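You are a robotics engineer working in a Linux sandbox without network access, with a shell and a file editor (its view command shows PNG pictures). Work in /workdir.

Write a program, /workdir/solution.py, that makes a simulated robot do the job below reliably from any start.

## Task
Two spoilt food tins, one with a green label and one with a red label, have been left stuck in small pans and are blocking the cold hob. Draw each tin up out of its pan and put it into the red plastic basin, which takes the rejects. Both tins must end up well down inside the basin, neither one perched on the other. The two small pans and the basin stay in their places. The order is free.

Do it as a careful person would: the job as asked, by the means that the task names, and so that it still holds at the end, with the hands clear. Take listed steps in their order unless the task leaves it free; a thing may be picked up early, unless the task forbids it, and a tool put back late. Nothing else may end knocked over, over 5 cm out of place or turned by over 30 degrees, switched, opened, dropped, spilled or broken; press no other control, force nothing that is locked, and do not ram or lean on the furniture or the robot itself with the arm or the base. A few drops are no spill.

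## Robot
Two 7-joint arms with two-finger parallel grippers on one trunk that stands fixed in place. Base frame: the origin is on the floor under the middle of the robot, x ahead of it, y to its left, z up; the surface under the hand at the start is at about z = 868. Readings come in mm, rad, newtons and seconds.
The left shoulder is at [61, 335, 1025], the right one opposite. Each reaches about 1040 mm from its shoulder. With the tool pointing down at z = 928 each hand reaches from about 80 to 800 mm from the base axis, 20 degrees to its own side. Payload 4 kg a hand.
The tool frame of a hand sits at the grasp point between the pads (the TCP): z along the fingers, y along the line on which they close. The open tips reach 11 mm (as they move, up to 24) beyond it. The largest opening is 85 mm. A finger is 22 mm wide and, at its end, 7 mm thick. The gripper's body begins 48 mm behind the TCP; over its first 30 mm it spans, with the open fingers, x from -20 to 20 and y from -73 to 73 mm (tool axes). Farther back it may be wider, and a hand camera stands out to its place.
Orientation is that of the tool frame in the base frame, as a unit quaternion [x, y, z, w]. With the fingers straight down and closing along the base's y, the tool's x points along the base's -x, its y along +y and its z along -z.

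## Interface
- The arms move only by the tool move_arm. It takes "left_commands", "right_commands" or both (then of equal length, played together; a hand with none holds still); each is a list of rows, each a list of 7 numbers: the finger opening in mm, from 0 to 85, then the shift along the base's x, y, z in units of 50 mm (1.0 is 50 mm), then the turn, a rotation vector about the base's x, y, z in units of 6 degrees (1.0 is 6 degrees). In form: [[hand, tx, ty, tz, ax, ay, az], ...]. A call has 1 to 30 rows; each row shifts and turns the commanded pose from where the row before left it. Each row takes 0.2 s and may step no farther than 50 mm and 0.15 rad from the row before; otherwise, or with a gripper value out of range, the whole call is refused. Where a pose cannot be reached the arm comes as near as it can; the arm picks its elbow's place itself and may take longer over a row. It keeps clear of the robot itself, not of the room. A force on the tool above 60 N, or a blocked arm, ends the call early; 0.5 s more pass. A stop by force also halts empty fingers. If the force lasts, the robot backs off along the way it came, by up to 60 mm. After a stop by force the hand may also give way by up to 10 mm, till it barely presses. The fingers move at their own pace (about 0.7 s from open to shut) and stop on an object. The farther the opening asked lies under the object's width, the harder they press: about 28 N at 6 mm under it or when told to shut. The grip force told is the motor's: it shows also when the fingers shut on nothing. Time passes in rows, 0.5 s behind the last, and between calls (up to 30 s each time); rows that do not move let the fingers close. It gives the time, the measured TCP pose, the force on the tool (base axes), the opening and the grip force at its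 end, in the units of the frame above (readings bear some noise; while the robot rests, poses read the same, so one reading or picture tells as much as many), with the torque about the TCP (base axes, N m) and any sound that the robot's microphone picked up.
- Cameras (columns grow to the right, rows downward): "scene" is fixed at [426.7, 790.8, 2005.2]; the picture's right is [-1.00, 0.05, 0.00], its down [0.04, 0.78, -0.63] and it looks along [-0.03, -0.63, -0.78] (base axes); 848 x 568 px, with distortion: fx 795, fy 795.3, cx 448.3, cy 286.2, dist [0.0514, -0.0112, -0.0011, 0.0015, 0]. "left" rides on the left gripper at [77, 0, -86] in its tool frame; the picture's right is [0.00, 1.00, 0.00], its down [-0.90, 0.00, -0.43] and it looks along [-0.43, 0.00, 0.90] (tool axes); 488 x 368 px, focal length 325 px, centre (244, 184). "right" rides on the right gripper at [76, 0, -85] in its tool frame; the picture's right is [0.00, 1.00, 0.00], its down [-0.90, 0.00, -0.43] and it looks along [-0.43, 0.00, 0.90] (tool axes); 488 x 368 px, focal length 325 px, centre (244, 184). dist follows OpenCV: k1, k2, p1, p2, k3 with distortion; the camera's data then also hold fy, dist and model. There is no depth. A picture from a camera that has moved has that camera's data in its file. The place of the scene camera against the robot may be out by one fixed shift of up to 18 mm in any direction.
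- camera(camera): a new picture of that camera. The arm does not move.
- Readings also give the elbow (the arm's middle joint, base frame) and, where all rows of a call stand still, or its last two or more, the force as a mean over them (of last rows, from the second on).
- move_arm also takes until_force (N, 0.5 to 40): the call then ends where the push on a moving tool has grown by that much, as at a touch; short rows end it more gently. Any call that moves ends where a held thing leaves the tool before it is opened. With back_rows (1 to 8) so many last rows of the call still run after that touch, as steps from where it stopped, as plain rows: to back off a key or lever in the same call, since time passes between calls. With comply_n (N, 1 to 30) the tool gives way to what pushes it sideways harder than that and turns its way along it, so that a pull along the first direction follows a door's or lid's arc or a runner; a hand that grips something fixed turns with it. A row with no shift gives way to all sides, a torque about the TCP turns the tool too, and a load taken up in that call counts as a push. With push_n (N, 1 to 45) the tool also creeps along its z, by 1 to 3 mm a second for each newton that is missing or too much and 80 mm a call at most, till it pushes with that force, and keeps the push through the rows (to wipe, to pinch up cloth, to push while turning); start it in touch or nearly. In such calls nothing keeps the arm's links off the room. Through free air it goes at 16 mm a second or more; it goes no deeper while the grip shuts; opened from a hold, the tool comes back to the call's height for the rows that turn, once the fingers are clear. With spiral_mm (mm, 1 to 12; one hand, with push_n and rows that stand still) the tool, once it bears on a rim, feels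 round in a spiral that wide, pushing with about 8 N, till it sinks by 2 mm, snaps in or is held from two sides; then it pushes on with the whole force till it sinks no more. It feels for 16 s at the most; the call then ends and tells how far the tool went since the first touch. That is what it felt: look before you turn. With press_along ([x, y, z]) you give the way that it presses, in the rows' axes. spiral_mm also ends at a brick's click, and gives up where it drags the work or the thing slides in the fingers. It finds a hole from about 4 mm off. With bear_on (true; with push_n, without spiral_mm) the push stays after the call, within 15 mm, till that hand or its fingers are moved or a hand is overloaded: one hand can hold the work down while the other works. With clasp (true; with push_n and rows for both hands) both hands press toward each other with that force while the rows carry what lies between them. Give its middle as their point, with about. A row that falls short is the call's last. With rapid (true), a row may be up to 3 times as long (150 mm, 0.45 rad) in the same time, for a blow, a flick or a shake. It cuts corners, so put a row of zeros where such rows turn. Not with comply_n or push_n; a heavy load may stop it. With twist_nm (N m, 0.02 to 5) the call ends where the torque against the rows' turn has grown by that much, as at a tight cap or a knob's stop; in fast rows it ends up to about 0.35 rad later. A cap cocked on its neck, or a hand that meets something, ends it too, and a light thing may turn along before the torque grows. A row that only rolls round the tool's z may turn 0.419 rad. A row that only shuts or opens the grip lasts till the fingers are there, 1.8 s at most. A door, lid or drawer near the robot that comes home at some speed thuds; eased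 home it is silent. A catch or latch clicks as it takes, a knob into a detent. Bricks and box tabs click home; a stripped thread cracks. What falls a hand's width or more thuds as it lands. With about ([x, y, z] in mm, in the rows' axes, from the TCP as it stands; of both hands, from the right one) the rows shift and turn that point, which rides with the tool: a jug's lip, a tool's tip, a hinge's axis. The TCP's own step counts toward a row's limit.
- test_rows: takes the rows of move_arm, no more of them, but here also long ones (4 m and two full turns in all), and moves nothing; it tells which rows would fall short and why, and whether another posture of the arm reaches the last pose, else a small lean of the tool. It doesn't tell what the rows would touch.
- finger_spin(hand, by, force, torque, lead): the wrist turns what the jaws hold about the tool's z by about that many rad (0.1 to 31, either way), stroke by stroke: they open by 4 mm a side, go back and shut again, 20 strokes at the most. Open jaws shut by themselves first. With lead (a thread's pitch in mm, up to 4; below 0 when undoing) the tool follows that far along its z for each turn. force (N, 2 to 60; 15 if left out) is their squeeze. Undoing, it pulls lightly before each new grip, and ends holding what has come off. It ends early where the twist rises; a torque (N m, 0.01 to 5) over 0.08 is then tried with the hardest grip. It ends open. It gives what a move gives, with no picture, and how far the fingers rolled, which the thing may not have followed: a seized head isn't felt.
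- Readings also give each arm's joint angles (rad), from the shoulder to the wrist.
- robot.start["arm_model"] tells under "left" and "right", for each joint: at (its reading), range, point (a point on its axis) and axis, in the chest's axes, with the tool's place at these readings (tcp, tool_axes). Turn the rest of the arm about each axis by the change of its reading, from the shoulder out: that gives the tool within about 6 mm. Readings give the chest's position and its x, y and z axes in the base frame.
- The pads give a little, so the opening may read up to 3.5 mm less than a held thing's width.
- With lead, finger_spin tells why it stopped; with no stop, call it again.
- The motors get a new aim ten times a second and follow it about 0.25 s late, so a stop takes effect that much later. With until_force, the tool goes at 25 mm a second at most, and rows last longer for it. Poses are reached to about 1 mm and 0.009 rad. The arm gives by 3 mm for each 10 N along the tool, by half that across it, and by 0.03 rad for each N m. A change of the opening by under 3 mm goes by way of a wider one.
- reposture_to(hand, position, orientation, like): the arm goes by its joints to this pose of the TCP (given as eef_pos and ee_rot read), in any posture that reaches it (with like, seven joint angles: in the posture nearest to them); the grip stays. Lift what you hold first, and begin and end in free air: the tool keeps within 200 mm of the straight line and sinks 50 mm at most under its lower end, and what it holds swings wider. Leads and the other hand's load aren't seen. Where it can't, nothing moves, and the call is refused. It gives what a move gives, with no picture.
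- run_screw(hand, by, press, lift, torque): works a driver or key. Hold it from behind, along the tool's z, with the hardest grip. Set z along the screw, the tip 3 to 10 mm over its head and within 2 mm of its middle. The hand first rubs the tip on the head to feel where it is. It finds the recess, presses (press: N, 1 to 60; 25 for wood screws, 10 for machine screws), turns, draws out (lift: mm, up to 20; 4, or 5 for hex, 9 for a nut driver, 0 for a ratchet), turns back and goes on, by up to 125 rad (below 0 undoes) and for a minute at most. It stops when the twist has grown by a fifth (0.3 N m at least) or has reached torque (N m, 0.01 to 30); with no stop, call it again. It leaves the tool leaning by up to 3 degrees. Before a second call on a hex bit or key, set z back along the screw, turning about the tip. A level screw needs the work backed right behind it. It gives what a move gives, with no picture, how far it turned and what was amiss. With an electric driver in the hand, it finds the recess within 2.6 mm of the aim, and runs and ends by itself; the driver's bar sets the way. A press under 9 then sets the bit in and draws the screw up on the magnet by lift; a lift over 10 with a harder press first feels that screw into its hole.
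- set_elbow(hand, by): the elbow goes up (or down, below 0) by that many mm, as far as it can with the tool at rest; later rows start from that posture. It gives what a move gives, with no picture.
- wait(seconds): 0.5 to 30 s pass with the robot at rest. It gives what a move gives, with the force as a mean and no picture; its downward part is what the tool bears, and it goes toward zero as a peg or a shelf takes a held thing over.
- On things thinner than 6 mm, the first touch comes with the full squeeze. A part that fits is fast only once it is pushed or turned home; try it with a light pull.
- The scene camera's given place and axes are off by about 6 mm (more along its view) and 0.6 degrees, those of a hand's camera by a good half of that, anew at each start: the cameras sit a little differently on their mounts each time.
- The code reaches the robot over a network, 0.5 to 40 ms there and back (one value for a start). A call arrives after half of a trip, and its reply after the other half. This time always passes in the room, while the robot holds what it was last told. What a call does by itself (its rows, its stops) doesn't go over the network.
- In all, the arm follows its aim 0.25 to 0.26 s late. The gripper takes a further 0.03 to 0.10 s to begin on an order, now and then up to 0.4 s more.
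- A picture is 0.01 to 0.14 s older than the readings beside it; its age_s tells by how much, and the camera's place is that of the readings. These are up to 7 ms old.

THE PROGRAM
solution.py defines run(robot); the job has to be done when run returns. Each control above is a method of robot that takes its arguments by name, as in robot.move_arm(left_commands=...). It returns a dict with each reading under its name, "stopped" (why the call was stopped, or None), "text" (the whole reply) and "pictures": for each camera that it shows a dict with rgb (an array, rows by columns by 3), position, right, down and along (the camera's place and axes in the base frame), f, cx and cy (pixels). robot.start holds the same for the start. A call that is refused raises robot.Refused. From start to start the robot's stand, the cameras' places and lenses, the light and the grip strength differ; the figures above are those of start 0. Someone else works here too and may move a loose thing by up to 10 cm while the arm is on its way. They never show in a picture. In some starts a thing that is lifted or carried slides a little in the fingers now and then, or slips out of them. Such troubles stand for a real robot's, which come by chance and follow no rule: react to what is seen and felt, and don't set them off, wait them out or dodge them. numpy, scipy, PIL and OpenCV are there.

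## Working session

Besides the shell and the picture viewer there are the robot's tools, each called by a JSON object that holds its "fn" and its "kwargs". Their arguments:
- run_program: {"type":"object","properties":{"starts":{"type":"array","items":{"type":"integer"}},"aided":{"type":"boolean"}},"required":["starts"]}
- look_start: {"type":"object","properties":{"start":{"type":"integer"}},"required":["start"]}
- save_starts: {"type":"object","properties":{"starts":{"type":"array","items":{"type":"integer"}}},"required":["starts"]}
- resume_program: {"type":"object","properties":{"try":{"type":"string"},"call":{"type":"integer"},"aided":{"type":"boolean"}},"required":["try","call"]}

Start 0 reads:
time_s: 0.0
left_eef_pos: [359.3, 286.9, 1190.2]
left_ee_rot: [0.0, 1.0, 0.0, 0.0]
left_wrist_force: [-0.4, 0.3, 0.1]
left_ft_torque: [0.01, -0.02, 0.02]
left_grip_width: 85.0
left_grip_force: 0.1
left_joint angles: [0.178, -0.019, 0.038, 1.415, 0.0, 1.744, 3.004]
left_elbow: [55.7, 338.6, 1445.4]
right_eef_pos: [363.9, -95.9, 1190.1]
right_ee_rot: [0.0, 1.0, 0.0, 0.0]
right_wrist_force: [-0.1, -0.4, -0.5]
right_ft_torque: [0.01, -0.03, 0.02]
right_grip_width: 85.2
right_grip_force: 0.2
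right_joint angles: [0.572, 0.183, -0.106, 1.194, 0.019, 1.766, 2.468]
right_elbow: [128.5, -292.5, 1440.0]
chest position: [-0.0, 0.1, 1024.9]
chest axes: [[1.0, -0.0004, 0.0], [0.0004, 1.0, 0.0], [0.0, 0.0, 1.0]]
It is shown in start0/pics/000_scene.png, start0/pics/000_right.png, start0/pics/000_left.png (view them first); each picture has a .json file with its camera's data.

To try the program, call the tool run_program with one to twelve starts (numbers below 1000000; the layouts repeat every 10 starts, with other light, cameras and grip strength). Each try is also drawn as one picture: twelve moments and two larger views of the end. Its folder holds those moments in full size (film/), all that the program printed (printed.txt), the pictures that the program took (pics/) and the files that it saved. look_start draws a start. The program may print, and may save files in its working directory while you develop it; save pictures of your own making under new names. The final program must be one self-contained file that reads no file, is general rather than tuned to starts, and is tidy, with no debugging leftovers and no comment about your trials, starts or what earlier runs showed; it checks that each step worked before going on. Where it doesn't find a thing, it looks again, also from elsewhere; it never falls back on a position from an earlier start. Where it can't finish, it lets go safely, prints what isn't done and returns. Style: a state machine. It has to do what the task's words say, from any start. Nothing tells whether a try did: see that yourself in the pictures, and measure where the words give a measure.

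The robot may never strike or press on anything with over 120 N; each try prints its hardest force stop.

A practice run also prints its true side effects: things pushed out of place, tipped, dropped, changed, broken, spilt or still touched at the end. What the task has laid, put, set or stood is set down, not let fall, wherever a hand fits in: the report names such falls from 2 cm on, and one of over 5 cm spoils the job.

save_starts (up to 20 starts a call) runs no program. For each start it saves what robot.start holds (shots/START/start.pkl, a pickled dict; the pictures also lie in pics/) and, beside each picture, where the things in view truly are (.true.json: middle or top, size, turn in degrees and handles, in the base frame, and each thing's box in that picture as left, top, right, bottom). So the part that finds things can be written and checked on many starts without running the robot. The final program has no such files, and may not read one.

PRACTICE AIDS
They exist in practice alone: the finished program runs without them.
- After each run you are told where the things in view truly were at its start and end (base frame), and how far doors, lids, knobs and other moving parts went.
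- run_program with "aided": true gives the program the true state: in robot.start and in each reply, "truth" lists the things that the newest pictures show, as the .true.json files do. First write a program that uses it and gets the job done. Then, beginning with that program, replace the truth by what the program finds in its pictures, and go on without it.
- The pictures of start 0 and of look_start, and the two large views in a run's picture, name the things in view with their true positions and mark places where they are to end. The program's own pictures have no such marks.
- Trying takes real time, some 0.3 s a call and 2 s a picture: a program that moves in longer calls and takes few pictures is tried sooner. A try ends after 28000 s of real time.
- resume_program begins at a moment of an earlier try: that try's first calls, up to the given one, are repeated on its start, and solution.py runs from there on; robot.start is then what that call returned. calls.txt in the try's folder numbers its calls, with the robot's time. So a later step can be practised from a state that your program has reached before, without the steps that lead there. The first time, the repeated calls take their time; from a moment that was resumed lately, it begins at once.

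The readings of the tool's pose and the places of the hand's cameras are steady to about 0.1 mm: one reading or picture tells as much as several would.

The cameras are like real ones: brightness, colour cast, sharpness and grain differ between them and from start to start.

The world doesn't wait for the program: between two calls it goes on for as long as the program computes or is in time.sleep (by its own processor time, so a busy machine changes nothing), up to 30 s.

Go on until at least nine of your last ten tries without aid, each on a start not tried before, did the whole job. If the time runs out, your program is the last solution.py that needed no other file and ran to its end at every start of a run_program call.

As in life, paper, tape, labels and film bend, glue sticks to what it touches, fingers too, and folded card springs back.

```bash
cd /workdir; ls -laR . | head -50; cat start0/pics/*.json
```

```text
.:
total 16
drwxr-xr-x  4 agent agent 4096 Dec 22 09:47 .
drwxr-xr-x 22 root  root  4096 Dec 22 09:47 ..
drwxr-xr-x  2 agent agent 4096 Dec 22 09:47 pics
drwxr-xr-x  3 agent agent 4096 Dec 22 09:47 start0

./pics:
total 8
drwxr-xr-x 2 agent agent 4096 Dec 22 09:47 .
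drwxr-xr-x 4 agent agent 4096 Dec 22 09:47 ..

./start0:
total 12
drwxr-xr-x 3 agent agent 4096 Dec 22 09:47 .
drwxr-xr-x 4 agent agent 4096 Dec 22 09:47 ..
drwxr-xr-x 2 agent agent 4096 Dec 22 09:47 pics

./start0/pics:
total 1244
drwxr-xr-x 2 agent agent   4096 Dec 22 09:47 .
drwxr-xr-x 3 agent agent   4096 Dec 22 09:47 ..
-rw-r--r-- 1 agent agent    194 Jan  1  1970 000_left.json
-rw-r--r-- 1 agent agent 265491 Jan  1  1970 000_left.png
-rw-r--r-- 1 agent agent    194 Jan  1  1970 000_right.json
-rw-r--r-- 1 agent agent 286038 Jan  1  1970 000_right.png
-rw-r--r-- 1 agent agent    275 Jan  1  1970 000_scene.json
-rw-r--r-- 1 agent agent 698178 Jan  1  1970 000_scene.png
{"position": [282.9, 287.1, 1277.1], "right": [-0.0003, 1.0, -0.0015], "down": [0.9021, 0.001, 0.4315], "along": [0.4315, -0.0013, -0.9021], "f": 325.4, "cx": 244.0, "cy": 184.0, "age_s": 0.055}{"position": [287.8, -95.8, 1276.2], "right": [-0.0002, 1.0, -0.0019], "down": [0.9023, 0.001, 0.4312], "along": [0.4312, -0.0016, -0.9022], "f": 325.4, "cx": 244.0, "cy": 184.0, "age_s": 0.034}{"position": [426.7, 790.8, 2005.2], "right": [-0.9986, 0.0537, 0.0], "down": [0.0418, 0.7786, -0.6261], "along": [-0.0336, -0.6252, -0.7797], "f": 795.0, "cx": 448.3, "cy": 286.2, "fy": 795.3, "dist": [0.0514, -0.0112, -0.0011, 0.0015, 0], "model": "radial", "age_s": 0.075}
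```

View /workdir/start0/pics/000_scene.png

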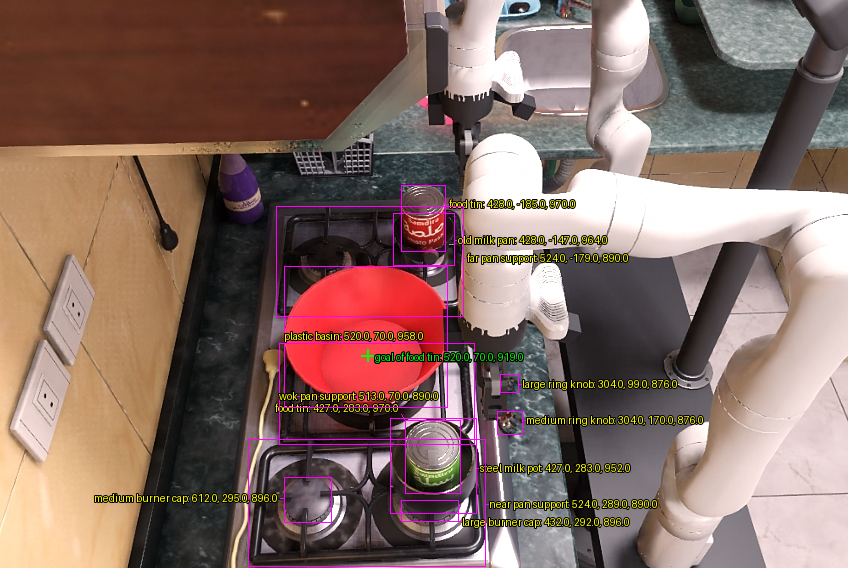

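View /workdir/start0/pics/000_right.png

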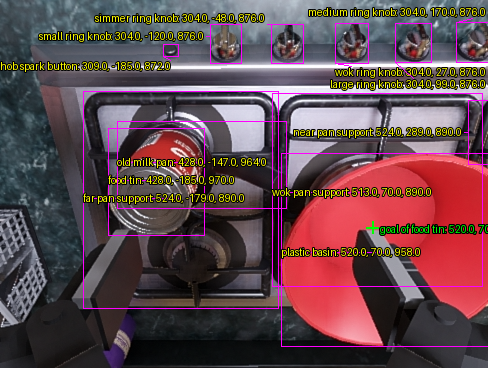

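View /workdir/start0/pics/000_left.png

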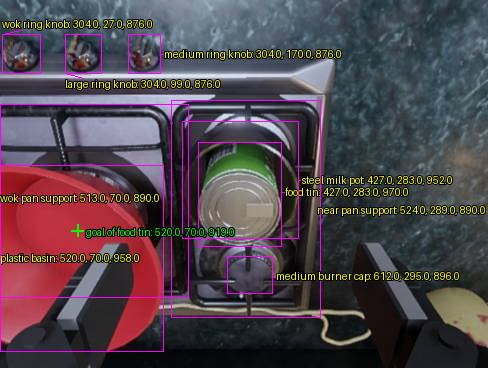

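{"fn": "save_starts", "kwargs": {"starts": [0,1,2,3,4,5,6,7,8,9,10,11,12,13,14,15,16,17,18,19]}}

```text
shots/0: start.pkl, pics/000_scene.true.json, pics/000_right.true.json, pics/000_left.true.json
shots/1: start.pkl, pics/000_scene.true.json, pics/000_right.true.json, pics/000_left.true.json
shots/2: start.pkl, pics/000_scene.true.json, pics/000_right.true.json, pics/000_left.true.json
shots/3: start.pkl, pics/000_scene.true.json, pics/000_right.true.json, pics/000_left.true.json
shots/4: start.pkl, pics/000_scene.true.json, pics/000_right.true.json, pics/000_left.true.json
shots/5: start.pkl, pics/000_scene.true.json, pics/000_right.true.json, pics/000_left.true.json
shots/6: start.pkl, pics/000_scene.true.json, pics/000_right.true.json, pics/000_left.true.json
shots/7: start.pkl, pics/000_scene.true.json, pics/000_right.true.json, pics/000_left.true.json
shots/8: start.pkl, pics/000_scene.true.json, pics/000_right.true.json, pics/000_left.true.json
shots/9: start.pkl, pics/000_scene.true.json, pics/000_right.true.json, pics/000_left.true.json
shots/10: start.pkl, pics/000_scene.true.json, pics/000_right.true.json, pics/000_left.true.json
shots/11: start.pkl, pics/000_scene.true.json, pics/000_right.true.json, pics/000_left.true.json
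shots/12: start.pkl, pics/000_scene.true.json, pics/000_right.true.json, pics/000_left.true.json
shots/13: start.pkl, pics/000_scene.true.json, pics/000_right.true.json, pics/000_left.true.json
shots/14: start.pkl, pics/000_scene.true.json, pics/000_right.true.json, pics/000_left.true.json
shots/15: start.pkl, pics/000_scene.true.json, pics/000_right.true.json, pics/000_left.true.json
shots/16: start.pkl, pics/000_scene.true.json, pics/000_right.true.json, pics/000_left.true.json
shots/17: start.pkl, pics/000_scene.true.json, pics/000_right.true.json, pics/000_left.true.json
shots/18: start.pkl, pics/000_scene.true.json, pics/000_right.true.json, pics/000_left.true.json
shots/19: start.pkl, pics/000_scene.true.json, pics/000_right.true.json, pics/000_left.true.json
```

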